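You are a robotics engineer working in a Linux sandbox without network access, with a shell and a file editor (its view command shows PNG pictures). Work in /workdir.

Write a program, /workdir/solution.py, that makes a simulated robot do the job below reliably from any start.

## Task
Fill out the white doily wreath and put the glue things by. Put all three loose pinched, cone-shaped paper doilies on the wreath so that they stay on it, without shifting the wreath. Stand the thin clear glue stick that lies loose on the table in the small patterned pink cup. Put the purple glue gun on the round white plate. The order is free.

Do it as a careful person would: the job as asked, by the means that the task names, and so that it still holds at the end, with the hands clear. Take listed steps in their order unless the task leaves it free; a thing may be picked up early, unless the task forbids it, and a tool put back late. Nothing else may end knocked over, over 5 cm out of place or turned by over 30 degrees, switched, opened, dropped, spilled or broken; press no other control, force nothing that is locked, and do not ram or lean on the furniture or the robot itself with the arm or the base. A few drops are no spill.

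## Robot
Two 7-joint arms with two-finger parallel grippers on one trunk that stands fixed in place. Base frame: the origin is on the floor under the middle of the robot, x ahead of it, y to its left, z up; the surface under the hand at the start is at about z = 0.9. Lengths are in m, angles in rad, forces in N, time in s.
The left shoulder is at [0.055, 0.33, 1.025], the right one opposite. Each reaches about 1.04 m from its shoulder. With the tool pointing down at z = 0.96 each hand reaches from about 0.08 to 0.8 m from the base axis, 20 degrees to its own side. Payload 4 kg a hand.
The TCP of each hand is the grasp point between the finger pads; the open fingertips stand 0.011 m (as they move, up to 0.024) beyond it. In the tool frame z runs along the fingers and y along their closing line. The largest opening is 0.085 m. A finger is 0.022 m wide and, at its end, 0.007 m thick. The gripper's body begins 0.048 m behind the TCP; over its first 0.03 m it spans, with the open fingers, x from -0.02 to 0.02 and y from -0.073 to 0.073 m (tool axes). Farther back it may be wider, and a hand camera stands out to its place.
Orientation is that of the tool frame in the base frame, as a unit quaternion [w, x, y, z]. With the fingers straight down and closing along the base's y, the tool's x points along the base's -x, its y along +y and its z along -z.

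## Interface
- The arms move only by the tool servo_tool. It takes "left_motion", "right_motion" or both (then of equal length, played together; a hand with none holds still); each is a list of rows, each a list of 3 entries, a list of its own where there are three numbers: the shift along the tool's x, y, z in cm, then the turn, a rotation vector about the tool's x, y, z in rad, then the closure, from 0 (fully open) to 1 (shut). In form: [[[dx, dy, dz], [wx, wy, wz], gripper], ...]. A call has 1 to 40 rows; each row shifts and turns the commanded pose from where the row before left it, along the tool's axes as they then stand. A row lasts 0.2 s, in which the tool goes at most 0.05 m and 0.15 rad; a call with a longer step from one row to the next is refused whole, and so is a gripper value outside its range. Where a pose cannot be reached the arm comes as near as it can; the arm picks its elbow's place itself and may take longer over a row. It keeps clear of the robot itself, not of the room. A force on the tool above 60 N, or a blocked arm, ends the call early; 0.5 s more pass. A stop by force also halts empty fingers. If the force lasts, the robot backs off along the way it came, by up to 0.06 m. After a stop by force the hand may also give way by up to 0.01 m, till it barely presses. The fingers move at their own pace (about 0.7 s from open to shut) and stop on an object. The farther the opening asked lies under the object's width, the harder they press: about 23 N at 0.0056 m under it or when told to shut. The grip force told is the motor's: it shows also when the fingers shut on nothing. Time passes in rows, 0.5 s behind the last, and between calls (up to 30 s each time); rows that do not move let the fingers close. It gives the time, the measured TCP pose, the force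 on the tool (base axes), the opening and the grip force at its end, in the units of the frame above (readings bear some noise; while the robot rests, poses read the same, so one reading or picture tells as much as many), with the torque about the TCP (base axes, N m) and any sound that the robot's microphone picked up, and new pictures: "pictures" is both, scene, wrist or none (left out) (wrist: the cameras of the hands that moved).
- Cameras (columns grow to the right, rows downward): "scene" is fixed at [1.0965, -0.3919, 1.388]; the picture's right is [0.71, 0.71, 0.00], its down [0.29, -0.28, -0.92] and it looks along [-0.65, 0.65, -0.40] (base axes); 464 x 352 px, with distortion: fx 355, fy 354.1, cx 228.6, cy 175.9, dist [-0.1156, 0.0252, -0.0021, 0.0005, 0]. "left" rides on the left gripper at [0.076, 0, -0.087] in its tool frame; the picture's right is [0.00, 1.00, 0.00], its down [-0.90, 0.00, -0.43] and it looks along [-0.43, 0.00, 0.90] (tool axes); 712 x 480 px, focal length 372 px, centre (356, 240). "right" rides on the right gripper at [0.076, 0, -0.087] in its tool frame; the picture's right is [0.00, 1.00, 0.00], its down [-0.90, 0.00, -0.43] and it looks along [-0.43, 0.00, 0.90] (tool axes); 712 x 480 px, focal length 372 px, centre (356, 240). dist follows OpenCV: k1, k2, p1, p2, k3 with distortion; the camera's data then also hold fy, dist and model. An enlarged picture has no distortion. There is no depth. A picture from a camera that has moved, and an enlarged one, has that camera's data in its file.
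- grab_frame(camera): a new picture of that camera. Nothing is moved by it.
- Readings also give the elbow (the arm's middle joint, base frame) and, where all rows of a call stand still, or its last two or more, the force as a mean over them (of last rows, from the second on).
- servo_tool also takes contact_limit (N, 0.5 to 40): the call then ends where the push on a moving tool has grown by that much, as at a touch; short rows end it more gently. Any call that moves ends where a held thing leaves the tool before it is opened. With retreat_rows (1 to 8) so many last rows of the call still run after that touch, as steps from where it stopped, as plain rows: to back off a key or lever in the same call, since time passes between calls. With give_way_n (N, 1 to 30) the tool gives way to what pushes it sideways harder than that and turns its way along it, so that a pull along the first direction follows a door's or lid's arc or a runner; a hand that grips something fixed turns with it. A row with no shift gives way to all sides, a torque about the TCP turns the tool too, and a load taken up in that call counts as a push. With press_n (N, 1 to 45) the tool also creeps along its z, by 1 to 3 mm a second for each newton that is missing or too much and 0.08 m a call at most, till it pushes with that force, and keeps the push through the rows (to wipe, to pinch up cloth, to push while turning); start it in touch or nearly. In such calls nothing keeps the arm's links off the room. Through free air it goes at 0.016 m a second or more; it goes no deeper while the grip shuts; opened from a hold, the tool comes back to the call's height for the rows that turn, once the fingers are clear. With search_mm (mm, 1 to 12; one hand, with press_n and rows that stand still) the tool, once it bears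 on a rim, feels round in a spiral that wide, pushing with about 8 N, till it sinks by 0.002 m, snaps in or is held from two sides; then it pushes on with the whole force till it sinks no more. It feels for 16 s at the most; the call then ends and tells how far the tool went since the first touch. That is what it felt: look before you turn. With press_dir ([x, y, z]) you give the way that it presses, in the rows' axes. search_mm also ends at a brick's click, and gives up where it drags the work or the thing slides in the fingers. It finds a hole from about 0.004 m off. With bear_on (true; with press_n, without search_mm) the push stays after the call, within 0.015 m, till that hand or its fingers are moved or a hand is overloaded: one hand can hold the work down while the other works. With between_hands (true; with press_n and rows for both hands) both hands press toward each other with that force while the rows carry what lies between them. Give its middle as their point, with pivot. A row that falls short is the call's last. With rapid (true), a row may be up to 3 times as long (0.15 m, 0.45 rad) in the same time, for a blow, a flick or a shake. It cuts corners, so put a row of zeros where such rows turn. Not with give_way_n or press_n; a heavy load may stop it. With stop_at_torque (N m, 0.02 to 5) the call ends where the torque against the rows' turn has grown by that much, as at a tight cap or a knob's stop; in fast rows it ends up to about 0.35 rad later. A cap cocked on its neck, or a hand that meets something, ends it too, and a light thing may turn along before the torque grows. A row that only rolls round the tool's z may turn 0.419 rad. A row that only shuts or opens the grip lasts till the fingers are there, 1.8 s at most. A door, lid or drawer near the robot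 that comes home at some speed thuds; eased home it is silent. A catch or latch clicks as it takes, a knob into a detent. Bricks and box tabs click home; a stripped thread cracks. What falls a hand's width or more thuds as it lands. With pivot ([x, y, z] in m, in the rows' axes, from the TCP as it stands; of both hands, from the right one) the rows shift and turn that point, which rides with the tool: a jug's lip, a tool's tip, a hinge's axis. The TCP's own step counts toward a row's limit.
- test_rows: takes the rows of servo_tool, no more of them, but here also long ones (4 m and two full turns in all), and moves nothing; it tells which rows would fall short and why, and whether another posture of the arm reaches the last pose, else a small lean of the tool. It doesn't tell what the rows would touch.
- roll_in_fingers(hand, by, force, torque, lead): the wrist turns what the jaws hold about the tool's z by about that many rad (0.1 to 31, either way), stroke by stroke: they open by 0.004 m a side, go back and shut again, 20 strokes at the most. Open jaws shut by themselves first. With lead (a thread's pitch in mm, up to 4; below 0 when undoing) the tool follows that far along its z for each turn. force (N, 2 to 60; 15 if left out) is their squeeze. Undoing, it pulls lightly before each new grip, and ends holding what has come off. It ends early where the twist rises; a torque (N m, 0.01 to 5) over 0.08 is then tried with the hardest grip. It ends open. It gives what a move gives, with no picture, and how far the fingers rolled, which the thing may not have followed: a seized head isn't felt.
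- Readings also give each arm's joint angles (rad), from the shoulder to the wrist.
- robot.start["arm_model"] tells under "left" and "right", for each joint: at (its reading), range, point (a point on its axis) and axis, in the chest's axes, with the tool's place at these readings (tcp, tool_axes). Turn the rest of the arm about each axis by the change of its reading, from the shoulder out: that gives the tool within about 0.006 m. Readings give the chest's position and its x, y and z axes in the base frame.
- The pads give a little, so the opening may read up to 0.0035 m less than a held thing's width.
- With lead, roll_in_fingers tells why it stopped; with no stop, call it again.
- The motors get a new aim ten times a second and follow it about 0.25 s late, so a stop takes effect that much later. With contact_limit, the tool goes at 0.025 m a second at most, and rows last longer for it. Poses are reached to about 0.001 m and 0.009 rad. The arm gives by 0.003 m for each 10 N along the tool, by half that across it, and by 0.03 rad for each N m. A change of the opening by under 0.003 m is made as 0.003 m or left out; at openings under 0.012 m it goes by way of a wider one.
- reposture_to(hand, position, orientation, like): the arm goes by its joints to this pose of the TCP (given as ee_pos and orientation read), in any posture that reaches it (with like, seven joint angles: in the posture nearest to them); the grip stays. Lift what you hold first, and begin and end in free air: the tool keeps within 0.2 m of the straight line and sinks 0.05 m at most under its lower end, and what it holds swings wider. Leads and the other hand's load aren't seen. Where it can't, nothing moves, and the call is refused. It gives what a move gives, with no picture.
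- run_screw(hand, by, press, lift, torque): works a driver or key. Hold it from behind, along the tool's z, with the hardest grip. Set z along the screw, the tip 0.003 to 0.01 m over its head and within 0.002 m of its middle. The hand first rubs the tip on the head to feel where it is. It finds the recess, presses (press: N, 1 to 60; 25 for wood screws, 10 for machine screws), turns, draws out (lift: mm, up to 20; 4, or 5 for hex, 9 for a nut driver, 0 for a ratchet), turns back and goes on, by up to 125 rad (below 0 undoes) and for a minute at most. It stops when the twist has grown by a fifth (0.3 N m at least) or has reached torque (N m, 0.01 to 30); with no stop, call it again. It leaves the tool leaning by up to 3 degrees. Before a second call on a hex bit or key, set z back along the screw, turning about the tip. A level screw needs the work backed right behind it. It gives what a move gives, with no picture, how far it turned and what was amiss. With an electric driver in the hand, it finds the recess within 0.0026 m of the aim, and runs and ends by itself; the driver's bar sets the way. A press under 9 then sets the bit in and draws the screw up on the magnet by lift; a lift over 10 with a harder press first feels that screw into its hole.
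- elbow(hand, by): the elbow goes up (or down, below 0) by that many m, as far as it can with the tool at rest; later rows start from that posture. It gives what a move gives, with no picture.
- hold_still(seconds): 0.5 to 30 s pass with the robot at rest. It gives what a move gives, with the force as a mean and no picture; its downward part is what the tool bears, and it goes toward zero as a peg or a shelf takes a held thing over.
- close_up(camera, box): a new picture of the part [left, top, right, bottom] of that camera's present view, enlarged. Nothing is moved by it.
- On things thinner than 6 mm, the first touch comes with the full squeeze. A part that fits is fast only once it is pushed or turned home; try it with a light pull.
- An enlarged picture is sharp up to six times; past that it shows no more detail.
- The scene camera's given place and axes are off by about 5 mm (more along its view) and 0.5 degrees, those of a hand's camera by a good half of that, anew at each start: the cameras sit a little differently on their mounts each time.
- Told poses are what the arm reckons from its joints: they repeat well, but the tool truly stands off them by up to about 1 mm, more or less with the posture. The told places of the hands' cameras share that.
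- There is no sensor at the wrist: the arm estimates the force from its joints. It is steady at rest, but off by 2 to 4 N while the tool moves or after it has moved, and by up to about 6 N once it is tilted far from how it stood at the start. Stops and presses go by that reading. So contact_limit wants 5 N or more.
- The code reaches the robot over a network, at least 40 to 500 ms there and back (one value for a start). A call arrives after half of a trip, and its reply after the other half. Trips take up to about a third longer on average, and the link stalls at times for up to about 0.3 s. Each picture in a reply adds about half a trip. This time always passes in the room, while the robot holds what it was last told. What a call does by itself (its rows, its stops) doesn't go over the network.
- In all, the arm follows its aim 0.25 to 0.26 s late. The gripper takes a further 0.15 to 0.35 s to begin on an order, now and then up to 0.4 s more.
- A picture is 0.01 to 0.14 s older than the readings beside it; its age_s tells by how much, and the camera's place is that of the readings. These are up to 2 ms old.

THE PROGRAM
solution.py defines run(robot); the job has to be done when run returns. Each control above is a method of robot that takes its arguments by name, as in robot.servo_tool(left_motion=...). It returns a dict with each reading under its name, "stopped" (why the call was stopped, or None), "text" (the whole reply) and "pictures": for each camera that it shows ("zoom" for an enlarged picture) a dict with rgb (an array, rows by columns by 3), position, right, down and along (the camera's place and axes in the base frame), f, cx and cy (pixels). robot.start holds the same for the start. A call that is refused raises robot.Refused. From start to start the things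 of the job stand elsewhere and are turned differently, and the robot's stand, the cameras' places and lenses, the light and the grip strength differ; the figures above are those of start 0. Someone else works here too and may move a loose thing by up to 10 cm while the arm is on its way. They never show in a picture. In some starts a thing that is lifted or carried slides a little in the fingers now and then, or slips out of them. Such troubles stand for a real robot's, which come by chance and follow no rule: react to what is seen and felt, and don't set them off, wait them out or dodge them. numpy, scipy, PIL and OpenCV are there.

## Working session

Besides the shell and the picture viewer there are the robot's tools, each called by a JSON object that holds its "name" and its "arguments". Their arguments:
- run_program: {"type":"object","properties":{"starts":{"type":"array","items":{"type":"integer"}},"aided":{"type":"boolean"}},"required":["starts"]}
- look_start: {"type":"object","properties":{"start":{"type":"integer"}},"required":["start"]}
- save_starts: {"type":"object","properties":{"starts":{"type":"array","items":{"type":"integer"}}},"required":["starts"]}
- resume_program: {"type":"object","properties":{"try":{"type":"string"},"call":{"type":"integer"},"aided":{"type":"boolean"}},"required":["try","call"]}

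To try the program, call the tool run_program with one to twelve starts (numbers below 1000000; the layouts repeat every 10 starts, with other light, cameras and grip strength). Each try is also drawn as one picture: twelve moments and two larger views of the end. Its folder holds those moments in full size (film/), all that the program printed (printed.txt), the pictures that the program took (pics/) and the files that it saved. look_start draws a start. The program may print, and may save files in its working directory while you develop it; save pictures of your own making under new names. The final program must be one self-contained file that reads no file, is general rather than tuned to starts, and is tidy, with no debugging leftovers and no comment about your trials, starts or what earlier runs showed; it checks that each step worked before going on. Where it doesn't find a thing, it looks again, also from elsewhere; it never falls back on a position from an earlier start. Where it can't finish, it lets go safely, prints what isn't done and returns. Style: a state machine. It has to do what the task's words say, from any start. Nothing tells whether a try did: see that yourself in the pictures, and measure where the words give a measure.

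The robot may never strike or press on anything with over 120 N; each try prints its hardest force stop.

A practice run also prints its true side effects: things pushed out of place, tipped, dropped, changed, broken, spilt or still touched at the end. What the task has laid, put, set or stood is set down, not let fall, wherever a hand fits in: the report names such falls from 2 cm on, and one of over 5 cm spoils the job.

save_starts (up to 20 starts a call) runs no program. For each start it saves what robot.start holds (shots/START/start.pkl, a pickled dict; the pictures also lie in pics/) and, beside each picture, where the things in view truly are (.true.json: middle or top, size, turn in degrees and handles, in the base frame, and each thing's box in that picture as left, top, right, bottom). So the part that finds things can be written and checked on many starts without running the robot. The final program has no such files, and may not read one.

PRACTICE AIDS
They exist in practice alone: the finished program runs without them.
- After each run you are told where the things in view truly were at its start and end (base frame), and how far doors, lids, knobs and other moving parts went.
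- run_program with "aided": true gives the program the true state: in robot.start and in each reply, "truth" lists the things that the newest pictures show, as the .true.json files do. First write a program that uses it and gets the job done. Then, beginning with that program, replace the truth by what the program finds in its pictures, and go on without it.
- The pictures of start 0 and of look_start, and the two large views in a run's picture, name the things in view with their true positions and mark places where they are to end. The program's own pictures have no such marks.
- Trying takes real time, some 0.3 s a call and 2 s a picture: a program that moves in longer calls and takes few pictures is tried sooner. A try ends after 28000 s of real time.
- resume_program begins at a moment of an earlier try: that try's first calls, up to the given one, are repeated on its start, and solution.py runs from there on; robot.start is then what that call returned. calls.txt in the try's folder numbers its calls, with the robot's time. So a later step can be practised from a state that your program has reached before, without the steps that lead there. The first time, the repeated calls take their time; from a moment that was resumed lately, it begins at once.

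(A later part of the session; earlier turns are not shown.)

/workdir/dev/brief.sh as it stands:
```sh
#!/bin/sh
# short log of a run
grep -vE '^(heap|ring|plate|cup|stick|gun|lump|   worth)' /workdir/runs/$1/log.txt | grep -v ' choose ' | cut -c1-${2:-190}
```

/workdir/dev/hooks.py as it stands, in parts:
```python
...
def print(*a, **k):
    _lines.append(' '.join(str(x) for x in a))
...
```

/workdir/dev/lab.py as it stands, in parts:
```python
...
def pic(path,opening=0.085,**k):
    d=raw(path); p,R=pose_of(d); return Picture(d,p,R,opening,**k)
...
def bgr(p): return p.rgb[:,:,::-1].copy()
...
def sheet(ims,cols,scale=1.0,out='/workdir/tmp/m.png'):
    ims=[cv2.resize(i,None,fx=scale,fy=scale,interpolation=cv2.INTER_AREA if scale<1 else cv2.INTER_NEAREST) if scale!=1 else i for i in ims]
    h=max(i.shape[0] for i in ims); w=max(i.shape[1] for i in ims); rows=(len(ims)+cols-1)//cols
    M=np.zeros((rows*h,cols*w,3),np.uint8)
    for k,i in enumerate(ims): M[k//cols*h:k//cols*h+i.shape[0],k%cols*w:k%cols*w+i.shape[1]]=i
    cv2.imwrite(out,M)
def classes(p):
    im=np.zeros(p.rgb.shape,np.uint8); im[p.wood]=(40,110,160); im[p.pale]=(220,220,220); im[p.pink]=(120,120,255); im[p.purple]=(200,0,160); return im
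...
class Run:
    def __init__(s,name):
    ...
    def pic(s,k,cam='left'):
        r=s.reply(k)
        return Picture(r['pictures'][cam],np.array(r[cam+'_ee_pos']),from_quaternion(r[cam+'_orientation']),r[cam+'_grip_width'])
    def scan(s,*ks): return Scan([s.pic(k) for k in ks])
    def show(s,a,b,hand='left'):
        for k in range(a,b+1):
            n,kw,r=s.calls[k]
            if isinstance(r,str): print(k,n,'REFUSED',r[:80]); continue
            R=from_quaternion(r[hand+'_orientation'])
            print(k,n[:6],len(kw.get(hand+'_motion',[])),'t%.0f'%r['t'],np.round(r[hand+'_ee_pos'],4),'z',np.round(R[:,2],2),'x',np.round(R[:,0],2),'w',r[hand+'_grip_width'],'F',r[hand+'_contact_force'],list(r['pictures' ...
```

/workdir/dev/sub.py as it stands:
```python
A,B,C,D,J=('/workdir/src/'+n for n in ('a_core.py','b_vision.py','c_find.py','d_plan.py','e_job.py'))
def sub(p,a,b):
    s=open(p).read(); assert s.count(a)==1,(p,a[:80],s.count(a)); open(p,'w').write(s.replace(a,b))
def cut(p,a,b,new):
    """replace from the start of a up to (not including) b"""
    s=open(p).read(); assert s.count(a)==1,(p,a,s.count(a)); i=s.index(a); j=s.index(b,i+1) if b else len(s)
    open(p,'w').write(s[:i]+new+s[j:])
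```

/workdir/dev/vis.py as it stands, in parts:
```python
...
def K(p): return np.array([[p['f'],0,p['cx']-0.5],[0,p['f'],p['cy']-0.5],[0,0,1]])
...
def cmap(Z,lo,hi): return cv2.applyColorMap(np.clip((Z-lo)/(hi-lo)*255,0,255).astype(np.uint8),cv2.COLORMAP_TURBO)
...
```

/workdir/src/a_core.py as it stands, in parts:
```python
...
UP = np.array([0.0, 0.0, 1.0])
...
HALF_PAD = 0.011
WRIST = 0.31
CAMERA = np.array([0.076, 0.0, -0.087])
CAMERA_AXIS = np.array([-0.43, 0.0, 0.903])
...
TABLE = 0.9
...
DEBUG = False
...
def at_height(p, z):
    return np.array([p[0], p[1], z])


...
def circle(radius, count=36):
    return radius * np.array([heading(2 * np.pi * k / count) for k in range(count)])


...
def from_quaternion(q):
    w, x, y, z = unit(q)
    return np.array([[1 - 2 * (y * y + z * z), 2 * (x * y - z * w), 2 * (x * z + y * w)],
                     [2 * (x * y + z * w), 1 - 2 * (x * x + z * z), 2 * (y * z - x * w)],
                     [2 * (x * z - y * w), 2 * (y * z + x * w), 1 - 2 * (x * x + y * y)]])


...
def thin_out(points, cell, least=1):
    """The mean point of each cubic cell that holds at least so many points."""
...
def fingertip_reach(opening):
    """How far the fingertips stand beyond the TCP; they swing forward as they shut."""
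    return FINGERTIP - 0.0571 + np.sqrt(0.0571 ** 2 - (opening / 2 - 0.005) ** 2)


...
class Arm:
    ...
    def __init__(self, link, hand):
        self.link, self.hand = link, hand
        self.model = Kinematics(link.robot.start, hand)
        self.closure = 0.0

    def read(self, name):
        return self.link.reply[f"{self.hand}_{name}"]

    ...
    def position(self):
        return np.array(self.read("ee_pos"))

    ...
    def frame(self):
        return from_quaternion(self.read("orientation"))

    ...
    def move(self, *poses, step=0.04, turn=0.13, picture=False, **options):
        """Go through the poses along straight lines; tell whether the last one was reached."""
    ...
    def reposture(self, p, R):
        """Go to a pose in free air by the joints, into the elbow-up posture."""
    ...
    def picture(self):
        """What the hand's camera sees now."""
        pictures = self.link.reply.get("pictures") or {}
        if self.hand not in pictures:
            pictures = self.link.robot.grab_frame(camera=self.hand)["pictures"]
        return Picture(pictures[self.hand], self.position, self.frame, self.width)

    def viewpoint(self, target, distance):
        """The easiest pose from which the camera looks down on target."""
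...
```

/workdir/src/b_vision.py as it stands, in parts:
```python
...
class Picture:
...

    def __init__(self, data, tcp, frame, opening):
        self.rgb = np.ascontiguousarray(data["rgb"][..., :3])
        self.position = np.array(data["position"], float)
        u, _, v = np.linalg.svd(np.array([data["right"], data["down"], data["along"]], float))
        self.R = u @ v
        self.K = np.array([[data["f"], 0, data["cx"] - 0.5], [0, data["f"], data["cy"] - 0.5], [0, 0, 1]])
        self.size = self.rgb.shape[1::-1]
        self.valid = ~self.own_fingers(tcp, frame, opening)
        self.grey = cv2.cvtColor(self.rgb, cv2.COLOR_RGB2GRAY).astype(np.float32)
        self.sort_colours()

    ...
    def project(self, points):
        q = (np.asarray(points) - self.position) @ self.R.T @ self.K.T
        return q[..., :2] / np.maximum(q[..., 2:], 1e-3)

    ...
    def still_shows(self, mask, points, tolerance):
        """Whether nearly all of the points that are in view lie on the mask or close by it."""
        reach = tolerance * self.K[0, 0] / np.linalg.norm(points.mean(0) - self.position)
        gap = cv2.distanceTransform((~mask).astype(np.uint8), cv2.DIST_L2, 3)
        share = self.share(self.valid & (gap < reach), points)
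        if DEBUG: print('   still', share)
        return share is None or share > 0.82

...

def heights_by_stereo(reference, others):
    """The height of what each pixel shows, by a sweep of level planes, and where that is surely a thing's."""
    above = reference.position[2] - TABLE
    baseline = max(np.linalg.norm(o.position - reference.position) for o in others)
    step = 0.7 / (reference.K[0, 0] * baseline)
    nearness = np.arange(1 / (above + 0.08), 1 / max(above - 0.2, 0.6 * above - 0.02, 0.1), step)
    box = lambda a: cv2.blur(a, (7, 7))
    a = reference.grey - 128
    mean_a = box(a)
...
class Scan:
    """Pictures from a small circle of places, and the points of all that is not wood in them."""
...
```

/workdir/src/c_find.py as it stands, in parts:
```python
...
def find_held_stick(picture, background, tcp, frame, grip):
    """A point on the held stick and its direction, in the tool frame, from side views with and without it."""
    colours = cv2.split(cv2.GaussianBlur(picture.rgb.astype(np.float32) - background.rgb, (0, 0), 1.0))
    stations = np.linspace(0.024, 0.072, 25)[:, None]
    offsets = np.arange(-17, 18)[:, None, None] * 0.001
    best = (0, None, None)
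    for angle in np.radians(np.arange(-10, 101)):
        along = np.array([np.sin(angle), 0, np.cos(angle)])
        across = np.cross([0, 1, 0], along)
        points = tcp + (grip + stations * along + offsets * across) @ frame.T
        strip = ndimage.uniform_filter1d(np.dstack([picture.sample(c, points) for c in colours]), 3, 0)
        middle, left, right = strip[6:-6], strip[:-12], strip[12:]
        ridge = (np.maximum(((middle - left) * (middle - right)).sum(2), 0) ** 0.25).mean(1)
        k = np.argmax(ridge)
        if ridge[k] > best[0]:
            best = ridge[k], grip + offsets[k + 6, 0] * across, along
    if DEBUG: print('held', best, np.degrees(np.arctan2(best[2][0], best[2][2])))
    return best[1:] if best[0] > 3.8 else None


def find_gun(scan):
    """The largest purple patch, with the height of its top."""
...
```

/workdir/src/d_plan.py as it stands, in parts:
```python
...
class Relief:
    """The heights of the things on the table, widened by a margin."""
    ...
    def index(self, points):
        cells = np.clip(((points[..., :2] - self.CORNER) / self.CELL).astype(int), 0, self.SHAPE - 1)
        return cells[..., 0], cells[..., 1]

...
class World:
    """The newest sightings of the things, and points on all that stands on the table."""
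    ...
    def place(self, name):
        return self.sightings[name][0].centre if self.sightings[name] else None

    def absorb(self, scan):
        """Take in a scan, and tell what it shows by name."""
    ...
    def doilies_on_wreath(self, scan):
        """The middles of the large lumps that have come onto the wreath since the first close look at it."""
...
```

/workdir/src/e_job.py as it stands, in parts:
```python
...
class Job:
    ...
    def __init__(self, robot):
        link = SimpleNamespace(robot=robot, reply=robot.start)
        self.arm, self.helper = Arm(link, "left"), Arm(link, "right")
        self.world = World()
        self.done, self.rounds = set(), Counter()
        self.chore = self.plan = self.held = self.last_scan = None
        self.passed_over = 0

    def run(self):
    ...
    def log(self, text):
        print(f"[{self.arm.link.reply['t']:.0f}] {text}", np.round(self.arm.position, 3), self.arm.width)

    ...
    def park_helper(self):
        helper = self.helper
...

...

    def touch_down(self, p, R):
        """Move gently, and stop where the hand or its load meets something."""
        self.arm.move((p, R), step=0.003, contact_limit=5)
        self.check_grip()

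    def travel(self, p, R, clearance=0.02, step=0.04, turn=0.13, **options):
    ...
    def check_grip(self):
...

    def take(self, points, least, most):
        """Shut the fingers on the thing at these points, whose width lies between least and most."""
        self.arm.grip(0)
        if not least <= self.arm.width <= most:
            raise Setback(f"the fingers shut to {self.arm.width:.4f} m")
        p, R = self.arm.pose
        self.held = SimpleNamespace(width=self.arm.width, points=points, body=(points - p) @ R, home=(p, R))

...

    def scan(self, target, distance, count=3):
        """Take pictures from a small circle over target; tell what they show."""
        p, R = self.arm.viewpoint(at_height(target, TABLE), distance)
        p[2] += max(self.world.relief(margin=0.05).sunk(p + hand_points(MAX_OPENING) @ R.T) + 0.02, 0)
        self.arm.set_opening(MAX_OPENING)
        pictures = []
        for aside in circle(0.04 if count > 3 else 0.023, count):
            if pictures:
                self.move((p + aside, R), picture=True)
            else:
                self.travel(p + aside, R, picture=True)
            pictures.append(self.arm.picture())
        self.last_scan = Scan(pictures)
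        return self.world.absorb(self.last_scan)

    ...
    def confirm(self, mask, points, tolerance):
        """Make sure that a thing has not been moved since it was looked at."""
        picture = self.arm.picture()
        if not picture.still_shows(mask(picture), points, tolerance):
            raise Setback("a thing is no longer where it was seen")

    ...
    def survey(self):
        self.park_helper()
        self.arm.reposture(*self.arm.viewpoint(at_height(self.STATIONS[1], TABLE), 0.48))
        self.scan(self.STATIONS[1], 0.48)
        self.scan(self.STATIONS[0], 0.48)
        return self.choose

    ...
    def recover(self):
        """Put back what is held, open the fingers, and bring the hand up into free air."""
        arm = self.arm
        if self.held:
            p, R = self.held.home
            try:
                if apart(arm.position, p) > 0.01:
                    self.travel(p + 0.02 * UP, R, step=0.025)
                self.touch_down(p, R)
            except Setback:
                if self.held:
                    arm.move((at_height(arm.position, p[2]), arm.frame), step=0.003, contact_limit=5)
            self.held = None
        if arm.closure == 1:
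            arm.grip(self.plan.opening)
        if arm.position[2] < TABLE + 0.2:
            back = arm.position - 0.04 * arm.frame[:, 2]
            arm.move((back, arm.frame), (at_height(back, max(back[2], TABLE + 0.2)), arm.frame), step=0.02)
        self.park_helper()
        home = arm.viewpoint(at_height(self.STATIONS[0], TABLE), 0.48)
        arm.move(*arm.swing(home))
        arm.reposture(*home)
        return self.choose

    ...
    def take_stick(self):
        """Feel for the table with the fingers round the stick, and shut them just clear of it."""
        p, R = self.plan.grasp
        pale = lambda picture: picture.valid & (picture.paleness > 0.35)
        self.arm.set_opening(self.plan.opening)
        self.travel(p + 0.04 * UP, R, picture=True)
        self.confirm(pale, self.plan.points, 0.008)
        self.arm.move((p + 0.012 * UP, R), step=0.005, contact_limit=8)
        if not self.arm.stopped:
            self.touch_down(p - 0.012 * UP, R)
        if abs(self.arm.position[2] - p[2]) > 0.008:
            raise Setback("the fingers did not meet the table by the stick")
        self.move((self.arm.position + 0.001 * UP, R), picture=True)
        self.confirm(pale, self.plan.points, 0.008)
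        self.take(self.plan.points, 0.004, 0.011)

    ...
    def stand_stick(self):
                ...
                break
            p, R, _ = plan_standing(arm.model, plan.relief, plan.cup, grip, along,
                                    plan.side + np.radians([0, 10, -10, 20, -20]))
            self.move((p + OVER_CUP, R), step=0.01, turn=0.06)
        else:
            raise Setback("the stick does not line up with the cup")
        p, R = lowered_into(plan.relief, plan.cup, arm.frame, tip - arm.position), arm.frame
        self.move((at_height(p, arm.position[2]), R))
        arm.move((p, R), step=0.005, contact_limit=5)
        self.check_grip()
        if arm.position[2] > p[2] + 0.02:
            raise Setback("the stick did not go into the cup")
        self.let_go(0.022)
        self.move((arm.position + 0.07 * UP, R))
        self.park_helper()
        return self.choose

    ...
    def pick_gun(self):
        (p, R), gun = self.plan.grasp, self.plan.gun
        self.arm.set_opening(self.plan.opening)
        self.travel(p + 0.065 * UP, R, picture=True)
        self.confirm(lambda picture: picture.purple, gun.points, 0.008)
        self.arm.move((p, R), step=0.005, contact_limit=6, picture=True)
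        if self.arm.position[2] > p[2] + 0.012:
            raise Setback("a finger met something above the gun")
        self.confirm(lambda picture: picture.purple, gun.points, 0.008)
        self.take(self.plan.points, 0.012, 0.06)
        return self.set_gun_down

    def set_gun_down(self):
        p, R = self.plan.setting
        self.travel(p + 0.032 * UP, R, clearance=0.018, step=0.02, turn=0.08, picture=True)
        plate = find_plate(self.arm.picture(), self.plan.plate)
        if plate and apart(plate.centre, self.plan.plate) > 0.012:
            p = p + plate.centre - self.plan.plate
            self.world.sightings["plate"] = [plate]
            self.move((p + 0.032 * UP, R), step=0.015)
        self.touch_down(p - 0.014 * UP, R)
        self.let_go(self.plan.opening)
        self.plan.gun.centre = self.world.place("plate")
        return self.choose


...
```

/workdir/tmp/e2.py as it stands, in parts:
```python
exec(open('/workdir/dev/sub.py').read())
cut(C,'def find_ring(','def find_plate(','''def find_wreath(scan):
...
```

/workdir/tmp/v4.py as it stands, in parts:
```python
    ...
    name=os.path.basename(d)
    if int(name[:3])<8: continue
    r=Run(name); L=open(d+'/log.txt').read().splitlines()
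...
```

```bash
cd /workdir; sed -i 's/if int(name\[:3\])<8: continue/if int(name[:3])<int(sys.argv[1]): continue/' tmp/v4.py && python3 tmp/v4.py 11 | sed 's/011_start//; s/  */ /g'; grep -h '^held' runs/011_*/log.txt | sed 's/np.float32//; s/array//g; s/  */ /g' | cut -c1-90; sh dev/brief.sh 011_start1 150 | sed -n '/lift_stick/,/look_at_doilies/p' | grep -v still | head -30
```

```text
1 87 rigid [-0.01 -0.003 -0.052] now [-0.013 -0.004 -0.055] low -0.067 -0.085 (rigid -0.071) tcpz 1.104 r: rigid 0.142 held 0.141 set 0.142 end 0.133 z 1.021 1.004 yaw 0.0
1 104 rigid [ 0.008 -0.005 -0.041] now [ 0.01 -0.004 -0.04 ] low -0.063 -0.032 (rigid -0.063) tcpz 1.084 r: rigid 0.143 held 0.141 set 0.141 end 0.139 z 1.009 1.010 yaw 0.0
1 121 rigid [-0.017 -0.005 -0.069] now [ 0.006 -0.022 -0.075] low -0.102 -0.110 (rigid -0.086) tcpz 1.103 r: rigid 0.155 held 0.152 set 0.154 end 0.157 z 1.002 0.993 yaw 0.0
12 62 rigid [-0.007 0.007 -0.047] now [-0.008 0.022 -0.045] low -0.062 -0.061 (rigid -0.066) tcpz 1.092 r: rigid 0.146 held 0.161 set 0.161 end 0.145 z 1.018 1.009 yaw 0.0
12 79 rigid [ 0.006 -0.001 -0.04 ] now [ 0.006 -0.002 -0.04 ] low -0.060 -0.032 (rigid -0.062) tcpz 1.079 r: rigid 0.141 held 0.140 set 0.141 end 0.137 z 1.006 1.009 yaw 0.0
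12 102 rigid [-0.026 -0.001 -0.045] now [-0.014 0.001 -0.052] low -0.075 -0.082 (rigid -0.062) tcpz 1.075 r: rigid 0.161 held 0.150 set 0.151 end 0.152 z 0.998 0.995 yaw 0.0
16 76 rigid [ 0.007 0.003 -0.043] now [ 0.009 0.001 -0.041] low -0.058 -0.030 (rigid -0.065) tcpz 1.095 r: rigid 0.140 held 0.137 set 0.136 end 0.141 z 1.020 1.012 yaw 0.0
16 99 rigid [ 0.016 -0.021 -0.057] now [ 0.008 -0.028 -0.058] low -0.069 -0.080 (rigid -0.074) tcpz 1.102 r: rigid 0.155 held 0.160 set 0.158 end 0.146 z 1.011 1.000 yaw 0.0
16 122 rigid [-0.025 -0.001 -0.057] now [-0.008 0.004 -0.065] low -0.086 -0.095 (rigid -0.074) tcpz 1.091 r: rigid 0.161 held 0.145 set 0.143 end 0.154 z 1.007 0.996 yaw 0.0
3 73 rigid [ 0.005 -0.002 -0.047] now [-0. -0.005 -0.045] low -0.064 -0.032 (rigid -0.069) tcpz 1.099 r: rigid 0.142 held 0.138 set 0.138 end 0.138 z 1.019 1.012 yaw 0.0
3 90 rigid [-0.007 0.005 -0.054] now [-0.011 0.004 -0.057] low -0.069 -0.086 (rigid -0.073) tcpz 1.104 r: rigid 0.153 held 0.156 set 0.159 end 0.156 z 1.018 0.990 yaw 0.0
3 113 rigid [-0.014 -0.018 -0.054] now [-0.006 -0.022 -0.06 ] low -0.082 -0.084 (rigid -0.072) tcpz 1.090 r: rigid 0.158 held 0.154 set 0.158 end 0.156 z 1.001 0.996 yaw 0.0
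5 91 rigid [ 0.025 0.02 -0.034] now [ 0.021 0.004 -0.041] low -0.061 -0.071 (rigid -0.053) tcpz 1.086 r: rigid 0.145 held 0.138 set 0.135 end 0.132 z 1.017 1.013 yaw 0.0
5 108 rigid [ 0.005 0.003 -0.04 ] now [ 0.005 0.003 -0.04 ] low -0.058 -0.032 (rigid -0.062) tcpz 1.090 r: rigid 0.146 held 0.146 set 0.146 end 0.133 z 1.039 1.005 yaw 0.0
5 131 rigid [-0.023 -0. -0.052] now [-0.009 0.003 -0.059] low -0.071 -0.091 (rigid -0.069) tcpz 1.083 r: rigid 0.158 held 0.146 set 0.150 end 0.149 z 0.998 0.997 yaw 0.0
7 62 rigid [ 0.024 0.024 -0.035] now [ 0.021 0.009 -0.043] low -0.061 -0.075 (rigid -0.055) tcpz 1.091 r: rigid 0.145 held 0.138 set 0.138 end 0.149 z 1.021 1.007 yaw 0.0
7 79 rigid [ 0.005 0.002 -0.04 ] now [ 0.007 0. -0.04 ] low -0.060 -0.030 (rigid -0.062) tcpz 1.097 r: rigid 0.138 held 0.137 set 0.138 end 0.141 z 1.018 1.012 yaw 0.0
7 102 rigid [-0.021 0. -0.075] now [-0.017 -0.003 -0.08 ] low -0.103 -0.107 (rigid -0.092) tcpz 1.111 r: rigid 0.150 held 0.150 set 0.152 end 0.153 z 1.001 0.995 yaw 0.0
8 63 rigid [ 0.023 0.022 -0.033] now [ 0.019 0.005 -0.04 ] low -0.064 -0.074 (rigid -0.052) tcpz 1.082 r: rigid 0.151 held 0.134 set 0.135 end 0.143 z 1.012 1.005 yaw 0.0
8 80 rigid [ 0.005 0.003 -0.04 ] now [ 0.008 0.001 -0.04 ] low -0.058 -0.028 (rigid -0.062) tcpz 1.083 r: rigid 0.144 held 0.140 set 0.141 end 0.138 z 1.008 1.010 yaw 0.0
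8 103 rigid [-0.022 -0.002 -0.059] now [ 0.011 0.017 -0.072] low -0.098 -0.108 (rigid -0.076) tcpz 1.091 r: rigid 0.158 held 0.121 set 0.108 end 0.044 z 1.011 0.946 yaw 0.0
9 76 rigid [ 0.002 -0.006 -0.039] now [ 0.008 -0.003 -0.038] low -0.059 -0.030 (rigid -0.061) tcpz 1.089 r: rigid 0.142 held 0.145 set 0.146 end 0.141 z 1.018 1.006 yaw 0.0
9 99 rigid [-0.019 -0.01 -0.055] now [ 0.007 0.002 -0.063] low -0.086 -0.098 (rigid -0.072) tcpz 1.096 r: rigid 0.129 held 0.120 set 0.122 end 0.117 z 1.009 1.008 yaw 0.0
9 116 rigid [ 0.034 0.022 -0.022] now [ 0.033 0.028 -0.032] low -0.038 -0.050 (rigid -0.039) tcpz 1.060 r: rigid 0.140 held 0.136 set 0.139 end 0.141 z 1.005 1.003 yaw 0.0
held ((14.108646), ([-0.01 , -0. , 0.023]), ([0.719, 0. , 0.695])) 46.0
held ((13.687458), ([-0.01 , 0. , 0.023]), ([0.707, 0. , 0.707])) 45.0
held ((12.992492), ([-0.012, -0. , 0.025]), ([0.719, 0. , 0.695])) 46.0
held ((16.006044), ([-0.011, 0. , 0.024]), ([0.719, 0. , 0.695])) 46.0
held ((9.569742), ([-0.012, -0. , 0.025]), ([0.707, 0. , 0.707])) 45.0
held ((7.1074147), ([-0.012, -0. , 0.025]), ([0.755, 0. , 0.656])) 49.00000000000001
held ((7.1222687), ([-0.006, 0. , 0.019]), ([0.682, 0. , 0.731])) 43.0
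held ((15.19417), ([-0.009, -0. , 0.022]), ([0.669, 0. , 0.743])) 42.0
held ((8.35382), ([-0.011, -0. , 0.024]), ([0.743, 0. , 0.669])) 48.00000000000001
[71] #30 lift_stick [0.178 0.144 1.096] 0.0852
   call 33 stopped: stopped in row 6 (left hand): the force on the tool changed by as much as was asked; the commanded pose now li
[92] #37 stand_stick [ 0.181 -0.048  1.164] 0.0067
held (np.float32(14.108646), array([-0.01 , -0.   ,  0.023]), array([0.719, 0.   , 0.695])) 46.0
   call 42 stopped: stopped in row 4 (left hand): the force on the tool changed by as much as was asked; the commanded pose now li
stand_stick: the stick did not go into the cup
[100] #42 recover [ 0.181 -0.048  1.091] 0.0067
   call 44 stopped: stopped in row 7 (left hand): the force on the tool changed by as much as was asked; the commanded pose now li
[130] #49 look_at_stick [0.234 0.198 1.236] 0.03
   bar in cup 0.053862583
   bar in cup 0.01731181
   bar in cup 0.048754558
[142] #55 lift_stick [0.178 0.145 1.097] 0.0852
   call 58 stopped: stopped in row 6 (left hand): the force on the tool changed by as much as was asked; the commanded pose now li
[163] #62 stand_stick [ 0.18  -0.05   1.163] 0.0067
held (np.float32(13.687458), array([-0.01 ,  0.   ,  0.023]), array([0.707, 0.   , 0.707])) 45.0
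[186] #71 look_at_stick [ 0.218 -0.016  1.123] 0.0221
   bar in cup 0.31568193
   bar in cup 0.24811348
   bar in cup 0.5225281
[196] #74 look_at_doilies [ 0.169 -0.038  1.116] 0.0852
```

```bash
cd /workdir && for s in 3 5 9 16; do echo == $s; sh dev/brief.sh 011_start$s 150 | grep -B3 'no longer' | grep -v '^--' | head -12; done; grep -h '^   plan' runs/011_start8/log.txt
```

```text
== 3
   bar in cup 0.061193503
[35] #14 turn_stick [0.195 0.193 1.096] 0.0853
   still 0.0
turn_stick: a thing is no longer where it was seen
== 5
   bar in cup 0.053664472
[70] #30 lift_stick [0.265 0.251 1.096] 0.0847
   still 0.0
lift_stick: a thing is no longer where it was seen
== 9
[138] #58 pick_doily [0.66  0.134 1.086] 0.0852
   still 0.9881061299176578
   still 0.44751908396946566
pick_doily: a thing is no longer where it was seen
[312] #123 look_at_gun [0.485 0.384 1.332] 0.0852
[326] #129 pick_gun [0.278 0.393 1.096] 0.0852
   still 0.7969432314410481
pick_gun: a thing is no longer where it was seen
[342] #133 look_at_gun [0.234 0.198 1.236] 0.054
[355] #139 pick_gun [0.272 0.397 1.096] 0.0852
   still 0.806970509383378
pick_gun: a thing is no longer where it was seen
== 16
[145] #58 pick_doily [0.612 0.031 1.086] 0.085
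   still 1.0
   still 0.12837837837837837
pick_doily: a thing is no longer where it was seen
   plan [0.636 0.049 0.9  ] [0.61  0.026 0.952] [-0.5   -0.866 -0.   ] [ 0.  0. -1.] 0.042 score -1.6 az 90 lift 0.094
   plan [ 0.601 -0.052  0.9  ] [ 0.594 -0.057  0.962] [-0.75  -0.433 -0.5  ] [ 0.433  0.25  -0.866] 0.042 score 0.9 az 140 lift 0.085
   plan [0.758 0.051 0.9  ] [0.78  0.05  0.976] [ 0.87  -0.099  0.483] [ 0.425 -0.346 -0.837] 0.042 score -2.7 az -140 lift 0.080
```

```bash
cd /workdir && rm -f tmp/m.png && cat > tmp/v8.py <<'E'
exec(open('/workdir/dev/lab.py').read())
r=Run('011_start1'); r.show(39,42); r.show(64,68)
def tr(r,k,word):
    p=np.array(r.calls[k][2]['left_ee_pos'])
    return [(x['centre'],(np.array(x['centre'])-p).round(3).tolist(),x.get('tilt')) for x in r.calls[k][2]['truth'] if x['name']==word]
print(tr(r,len(r.calls)-1,'glue stick'),tr(r,73,'glue stick'))
r8=Run('011_start8')
for k in range(101,108): print(k,r8.calls[k][2]['left_grip_width'],sorted(tr(r8,k,'pinched doily'),key=lambda t:np.linalg.norm(t[1]))[0])
ims=[bgr(r8.pic(k)) for k in (101,104)]
r=Run('011_start9'); s=r.scan(127,128,129); g=find_gun(s); p=r.pic(130); im=bgr(p)
for u,v in p.project(g.points).astype(int): cv2.circle(im,(int(u),int(v)),1,(0,255,0),-1)
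ims+=[im,classes(p)]
sheet(ims,2)
E
python3 tmp/v8.py
```

```text
39 servo_ 5 t98 [ 0.1813 -0.0474  1.0989] z [-0.55 -0.46 -0.7 ] x [ 0.54  0.45 -0.71] w 0.0067 F [0.3, -2.2, 0.6] []  
40 grab_f 0 t98 [ 0.1813 -0.0474  1.0989] z [-0.55 -0.46 -0.7 ] x [ 0.54  0.45 -0.71] w 0.0067 F [0.3, -2.2, 0.6] ['right']  
41 servo_ 1 t99 [ 0.1813 -0.0485  1.0992] z [-0.55 -0.46 -0.7 ] x [ 0.54  0.45 -0.71] w 0.0067 F [0.7, -0.3, -1.5] []  
42 servo_ 20 t100 [ 0.1812 -0.0484  1.0907] z [-0.55 -0.46 -0.7 ] x [ 0.54  0.45 -0.71] w 0.0067 F [-0.4, -3.2, 0.5] [] stopped in row 4 (left hand): the force  
64 servo_ 5 t169 [ 0.181  -0.0488  1.0973] z [-0.54 -0.46 -0.71] x [ 0.54  0.46 -0.71] w 0.0067 F [3.2, -1.7, 1.8] []  
65 grab_f 0 t169 [ 0.181  -0.0488  1.0973] z [-0.54 -0.46 -0.71] x [ 0.54  0.46 -0.71] w 0.0067 F [3.2, -1.7, 1.8] ['right']  
66 servo_ 1 t170 [ 0.1804 -0.0481  1.0978] z [-0.54 -0.46 -0.71] x [ 0.54  0.46 -0.71] w 0.0067 F [2.1, -2.1, 1.6] []  
67 servo_ 19 t175 [ 0.1813 -0.048   1.0032] z [-0.54 -0.45 -0.71] x [ 0.54  0.46 -0.7 ] w 0.0067 F [-0.5, 0.0, 0.3] []  
68 servo_ 1 t176 [ 0.1813 -0.048   1.0029] z [-0.54 -0.45 -0.71] x [ 0.54  0.45 -0.7 ] w 0.0221 F [0.8, -0.4, 0.0] []  
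[([0.163, -0.062, 0.955], [-0.369, -0.242, -0.307], 90)] [([0.163, -0.062, 0.955], [-0.006, -0.065, -0.161], 90)]
101 0.0425 ([0.758, 0.048, 0.917], [-0.022, -0.002, -0.059], None)
102 0.0016 ([0.763, 0.054, 0.92], [-0.016, 0.004, -0.056], None)
103 0.0016 ([0.79, 0.068, 0.962], [0.01, 0.018, -0.074], None)
104 0.0016 ([0.558, 0.255, 1.019], [0.011, 0.017, -0.072], None)
105 0.0016 ([0.569, 0.262, 1.011], [0.021, 0.024, -0.045], None)
106 0.0343 ([0.567, 0.266, 1.009], [0.019, 0.028, -0.047], None)
107 0.0343 ([0.529, 0.419, 1.01], [0.012, 0.157, -0.105], None)
```

View /workdir/tmp/m.png

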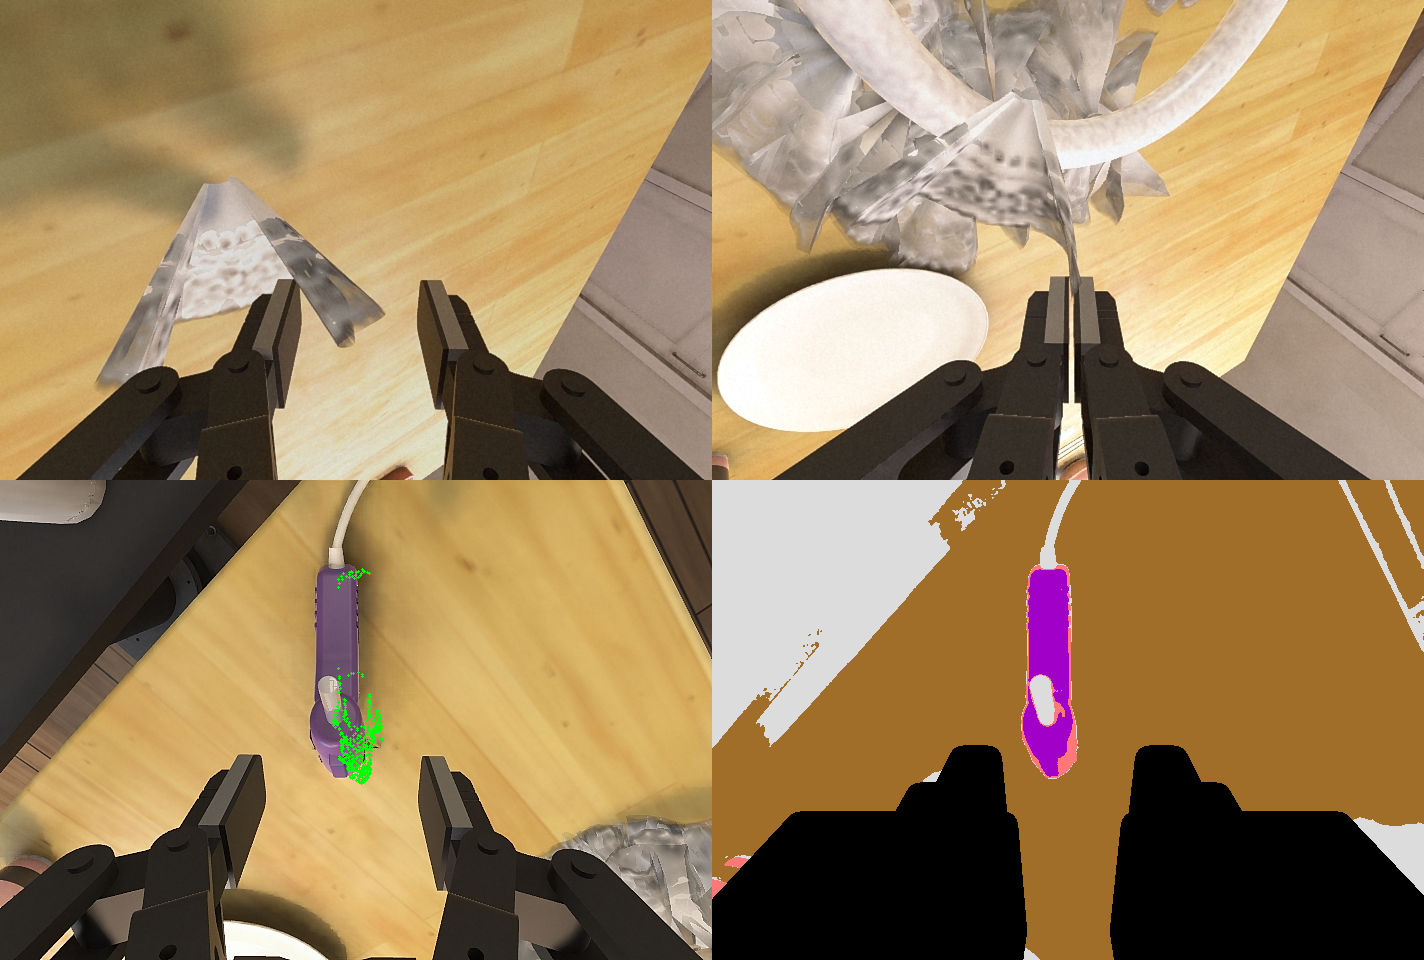

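```bash
cd /workdir && rm -f tmp/m.png && cat > tmp/v9.py <<'E'
exec(open('/workdir/dev/lab.py').read())
ims=[]
for run in ('011_start9','011_start8','010_start0'):
    r=Run(run); ps=[r.pic(k) for k in (3,4,5)]; rep=r.calls[5][2]; tcp=np.array(rep['left_ee_pos']); R=from_quaternion(rep['left_orientation']); w=rep['left_grip_width']
    p=ps[2]; print(run,R.T@(p.position-tcp),p.K[0],p.K[1],w,fingertip_reach(w))
    im=np.max([bgr(q) for q in ps],0)[260:420,150:560]; im=cv2.resize(im,None,fx=3,fy=3,interpolation=cv2.INTER_CUBIC)
    for s in (-1,1):
        for x in (-0.011,0.011):
            for z in (fingertip_reach(w),fingertip_reach(w)-0.037):
                u,v=p.project(tcp+R@[x,s*w/2,z]); cv2.circle(im,(int((u-150+.5)*3),int((v-260+.5)*3)),3,(0,0,255),-1)
    ims.append(im[:330])
sheet(ims,1)
E
python3 tmp/v9.py
```

```text
011_start9 [ 0.076   0.0002 -0.0866] [372.5   0.  355.5] [  0.  372.5 239.5] 0.0852 0.009872665730671165
011_start8 [ 0.076  -0.0002 -0.0866] [372.5   0.  355.5] [  0.  372.5 239.5] 0.085 0.00995995819784315
010_start0 [ 0.0756  0.     -0.0865] [372.5   0.  355.5] [  0.  372.5 239.5] 0.0851 0.009916363165660573
```

View /workdir/tmp/m.png

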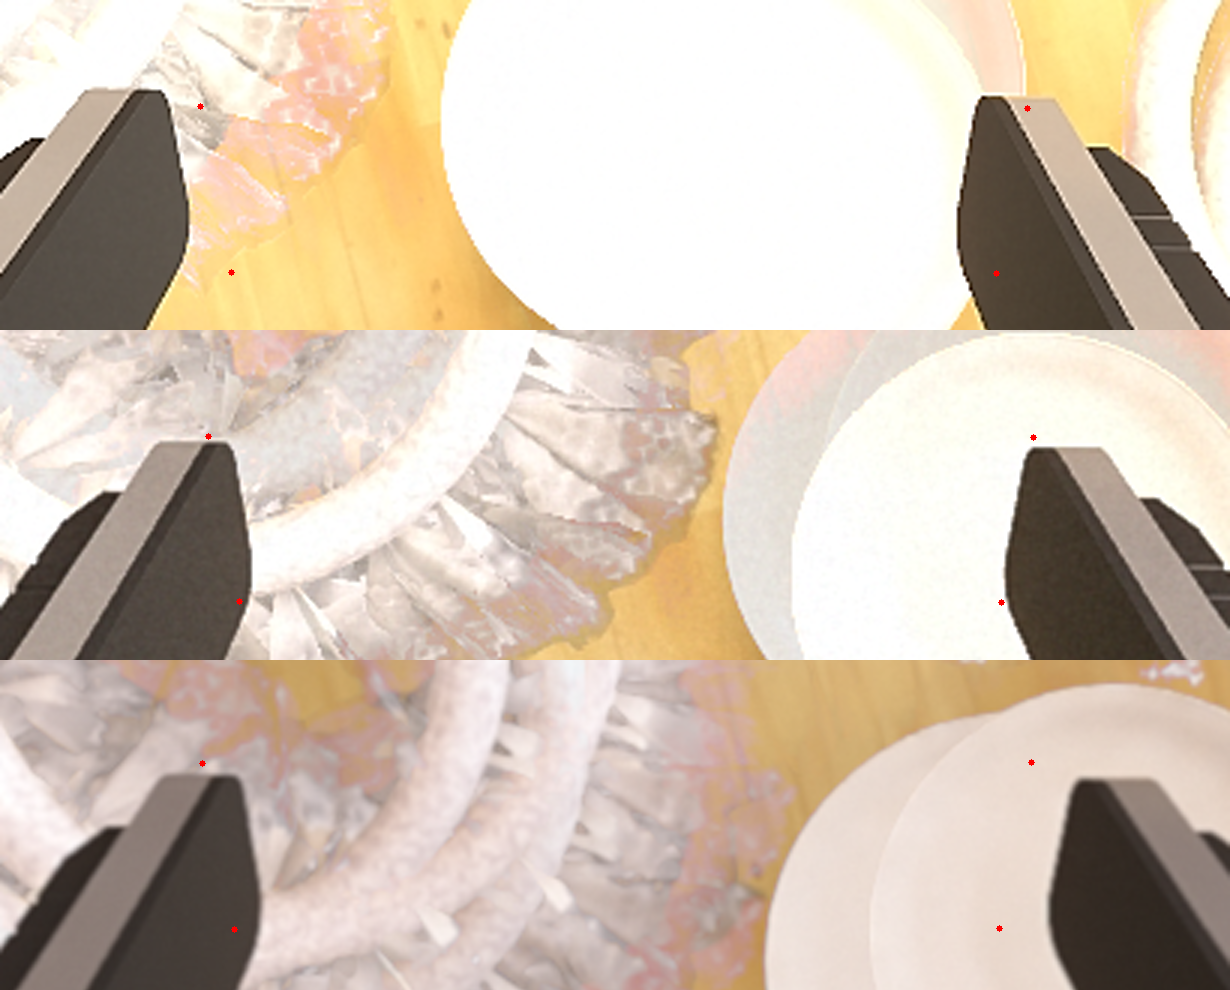

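```bash
cd /workdir && cat > tmp/e3.py <<'E'
exec(open('/workdir/dev/sub.py').read())
sub(B,'''def heights_by_stereo(''','''def mount_error(pictures, tcp, frame, opening):
    """How far the camera sits off its told place, in the tool frame, by where the open fingers' dark pads show."""
    picture, brightest = pictures[-1], np.max([picture.grey for picture in pictures], 0)
    equations, misses = [], []
    for side in (-1, 1):
        marks = tcp + (PAD_OUTLINE + [0, side * opening / 2, fingertip_reach(opening)]) @ frame.T
        pixels, depths = picture.project(marks), (marks - picture.position) @ picture.R[2]
        left, top = int(pixels[0, 0]) - 50, int(pixels[1, 1]) - 30
        window = brightest[top:top + 100, left:left + 100]
        labels, _ = ndimage.label(window < np.percentile(window, [10, 70]) @ [0.62, 0.38])
        v, u = np.nonzero(labels == 1 + np.argmax(np.bincount(labels.ravel(), minlength=2)[1:]))
        if not 1000 < len(u) < 6000:
            return np.zeros(3)
        for k, seen in enumerate((left + (u.max() if side < 0 else u.min()), top + v.min())):
            equations.append(((pixels[k, k] - picture.K[k, 2]) * picture.R[2] - picture.K[k, k] * picture.R[k]) / depths[k])
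            misses.append(seen - pixels[k, k])
    error = np.linalg.lstsq(equations, misses, rcond=None)[0] @ frame
    if DEBUG: print('mount', error, np.round(misses, 1))
    return error if np.linalg.norm(error) < 0.011 else np.zeros(3)


def heights_by_stereo(''')
sub(A,'WRIST = 0.31\n','PAD_OUTLINE = np.array([[-0.007, 0.0, 0.0], [0.011, 0.0, 0.0]])  # from the fingertip: innermost and topmost in view\nWRIST = 0.31\n')
E
python3 tmp/e3.py; cat > tmp/v10.py <<'E'
exec(open('/workdir/dev/lab.py').read())
import io,contextlib
runs=['010_start0','011_start1','010_start2','011_start3','010_start4','011_start5','010_start6','011_start7','011_start8','011_start9','011_start12','011_start16']
out=[]
for run in runs:
    r=Run(run); rep=r.calls[5][2]; tcp=np.array(rep['left_ee_pos']); R=from_quaternion(rep['left_orientation'])
    e=mount_error([r.pic(k) for k in (3,4,5)],tcp,R,rep['left_grip_width'])
    T=lambda k,n,key='centre':[np.array(x.get(key)) for x in r.calls[k][2]['truth'] if x['name']==n][0]
    row=[]
    for k,fn,n,key in ((9,find_cup,'candle cup','top'),(12,find_stick,'glue stick','centre'),(6,find_plate,'side plate','centre'),(6,find_stick,'glue stick','centre')):
        res=[]
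        for m in (0*e,e):
            p=r.pic(k); p.position=p.position+from_quaternion(r.calls[k][2]['left_orientation'])@m
            f=fn(p); res.append((f.centre-T(k,n,key))[:2]*1000 if f else np.full(2,np.nan))
        row.append(res)
    row=np.array(row); out.append((e,row)); print(run,(e*1000).round(1),'before',row[:,0].round(0).tolist(),'after',row[:,1].round(0).tolist(),flush=True)
E=np.array([o[0] for o in out]); Rr=np.array([o[1] for o in out])
print('mean mount',E.mean(0)*1000,'sd',E.std(0)*1000)
for j in (0,1): print('mean',np.nanmean(Rr[:,:,j],0).round(1).tolist(),'sd',np.nanstd(Rr[:,:,j],0).round(1).tolist())
E
python3 tmp/v10.py | sed 's/\.0\b//g; s/, /,/g'
```

```text
010_start0 [ 0.1 -4.2  2.9] before [[-5,-3],[-5,-3],[-6,-5],[-5,-4]] after [[-0,-3],[-1,-1],[-2,1],[-1,-1]]
011_start1 [ 1.2 -2.2 -1.8] before [[-2,0],[-3,-0],[-2,3],[-2,-0]] after [[0,-1],[-1,1],[-0,1],[-1,1]]
010_start2 [3.  0.3 0.5] before [[1,1],[-1,2],[-1,5],[-0,2]] after [[2,-2],[1,-0],[1,-0],[2,0]]
011_start3 [2.5 0.6 5.4] before [[-0,4],[-2,4],[-2,5],[-2,4]] after [[2,-1],[1,1],[1,1],[1,2]]
010_start4 [-2.7  1.4  1. ] before [[3,-3],[3,-2],[2,1],[3,-1]] after [[1,-2],[1,-1],[-0,1],[1,-0]]
011_start5 [ 4.5 -1.2 -3.7] before [[-1,1],[-2,1],[-4,-0],[-2,0]] after [[1,-0],[1,1],[-1,2],[1,-0]]
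010_start6 [ 5.2 -1.7 -3.4] before [[-3,2],[-4,1],[-8,2],[-5,1]] after [[-0,-2],[-1,0],[-1,1],[-1,-1]]
011_start7 [ 2.7 -3.1 -1.1] before [[-2,-1],[-2,-1],[-3,-0],[-2,-1]] after [[1,-2],[1,0],[1,1],[1,1]]
011_start8 [ 2.3 -0.9 -1.9] before [[-2,0],[-2,1],[-6,2],[-3,0]] after [[-0,-1],[-0,0],[-2,-1],[-1,-0]]
011_start9 [-0.8  4.5 -1.2] before [[6,1],[4,3],[2,2],[5,2]] after [[2,-2],[1,-1],[-1,-1],[1,-1]]
011_start12 [ 4.6 -0.8 -2.9] before [[-1,-0],[-2,0],[-4,2],[-3,-0]] after [[1,-2],[1,-1],[-1,0],[1,-1]]
011_start16 [ 1.  -1.5  5.1] before [[-2,-0],[-3,-0],[-2,-0],[-3,-2]] after [[1,-3],[0,-1],[-2,-1],[1,-2]]
mean mount [ 1.9708 -0.7257 -0.079 ] sd [2.2354 2.1631 2.9925]
mean [[-0.7,0.1],[-1.7,0.5],[-2.8,1.3],[-1.6,0.1]] sd [[2.7,1.8],[2.5,1.9],[3,2.5],[2.7,2.1]]
mean [[0.9,-1.6],[0.4,-0.2],[-0.7,0.5],[0.3,-0.3]] sd [[0.8,0.8],[0.8,0.8],[1.1,1],[1.1,1]]
```

```bash
cd /workdir && cat > tmp/e4.py <<'E'
exec(open('/workdir/dev/sub.py').read())
# calibration
sub(B,'''    def __init__(self, data, tcp, frame, opening):
        self.rgb = np.ascontiguousarray(data["rgb"][..., :3])
        self.position = np.array(data["position"], float)
''','''    def __init__(self, data, tcp, frame, opening, mount=(0, 0, 0)):
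        self.rgb = np.ascontiguousarray(data["rgb"][..., :3])
        self.position = data["position"] + frame @ mount
''')
sub(A,'''        self.closure = 0.0
''','''        self.closure, self.mount = 0.0, np.zeros(3)
''')
sub(A,'self.position, self.frame, self.width)','self.position, self.frame, self.width, self.mount)')
sub(J,'''    def scan(self, target, distance, count=3):
        """Take pictures from a small circle over target; tell what they show."""
''','''    def photograph(self, target, distance, count=3):
        """Pictures from a small circle over target."""
''')
sub(J,'''        self.last_scan = Scan(pictures)
''','''        return pictures

    def scan(self, *view):
        """What such pictures show, by name."""
        self.last_scan = Scan(self.photograph(*view))
''')
sub(J,'''        self.park_helper()
        self.arm.reposture(*self.arm.viewpoint(at_height(self.STATIONS[1], TABLE), 0.48))
        self.scan(self.STATIONS[1], 0.48)
        self.scan(self.STATIONS[0], 0.48)
''','''        arm, (near, far) = self.arm, self.STATIONS[:2]
        self.park_helper()
        arm.reposture(*arm.viewpoint(at_height(far, TABLE), 0.48))
        pictures = self.photograph(far, 0.48)
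        arm.mount = mount_error(pictures, *arm.pose, arm.width)
        self.scan(far, 0.48)
        self.scan(near, 0.48)
''')
# tolerant confirm
sub(J,'''        if not picture.still_shows(mask(picture), points, tolerance):
            raise''','''        if not picture.still_shows(mask(picture), points, tolerance + 0.002 * self.mismatches):
            self.mismatches += 1
            raise''')
sub(J,'self.passed_over = 0\n','self.passed_over = self.mismatches = 0\n')
sub(J,'''        p, R = self.arm.pose
        self.held = Simple''','''        (p, R), self.mismatches = self.arm.pose, 0
        self.held = Simple''')
# touch down
sub(J,'''    def touch_down(self, p, R):
        """Move gently, and stop where the hand or its load meets something."""
        self.arm.move((p, R), step=0.003, contact_limit=5)
        self.check_grip()
''','''    def touch_down(self, p, R, beyond=0.0):
        """Sink gently to p or beyond, till the hand or its load meets something; an early stop may be noise."""
        for limit in (5, 7):
            self.arm.move((p - beyond * UP, R), step=0.003, contact_limit=limit)
            self.check_grip()
            if self.arm.position[2] < p[2] + 0.004:
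                break
''')
sub(J,'''        self.arm.move((p + 0.012 * UP, R), step=0.005, contact_limit=8)
        if not self.arm.stopped:
            self.touch_down(p - 0.012 * UP, R)
''','''        self.arm.move((p + 0.012 * UP, R), step=0.005, contact_limit=8)
        self.touch_down(p, R, beyond=0.012)
''')
sub(J,'''        arm.move((p, R), step=0.005, contact_limit=5)
        self.check_grip()
''','''        self.touch_down(p, R)
''')
sub(J,'self.touch_down(p - 0.014 * UP, R)','self.touch_down(p, R, beyond=0.014)')
sub(J,'''        self.arm.move((p, R), step=0.005, contact_limit=6, picture=True)
''','''        self.touch_down(p, R)
''')
sub(J,'picture.purple, gun.points, 0.008)\n        self.touch','picture.purple, gun.points, 0.01)\n        self.touch')
sub(J,'picture.purple, gun.points, 0.008)','picture.purple, gun.points, 0.01)')
E
python3 tmp/e4.py; rm -f tmp/m.png; cat > tmp/v11.py <<'E'
exec(open('/workdir/dev/lab.py').read())
import re
def looks(r): return [int(re.search(r'#(\d+)',l)[1]) for l in open(r.dir+'/log.txt').read().splitlines() if '] #' in l and 'look_at_doilies' in l]
ims=[]
for run,j in (('011_start8',3),('010_start6',1)):
    r=Run(run); L=looks(r); w=World(); k=L[0]; s=r.scan(k+1,k+2,k+3); w.absorb(s); w.doilies_on_wreath(s); W=w.place('wreath')
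    k=L[j]; s=r.scan(k+1,k+2,k+3); w.absorb(s); print(np.array(w.doilies_on_wreath(s))-W)
    def hm(P):
        g=Relief(P,margin=0.003); i,jj=g.index(W); return cv2.resize(cmap(np.maximum(g.grid[i-72:i+72,jj-72:jj+72],0.9),0.9,1.06)[::-1,::-1].copy(),None,fx=3,fy=3,interpolation=0)
    u,v=s.references[0].project(W+0.07*UP).astype(int)
    ims+=[hm(W+w.bare_wreath),hm(thin_out(s.points,0.003,2)),cv2.resize(bgr(s.references[0])[max(v-144,0):v+144,u-144:u+144],None,fx=1.5,fy=1.5)]
sheet(ims,3)
E
python3 tmp/v11.py
```

```text
[[-0.1333  0.0761  0.1133]
 [ 0.0036  0.1671  0.1081]
 [-0.0269 -0.0357  0.0667]]
[[0.001  0.0644 0.0898]]
```

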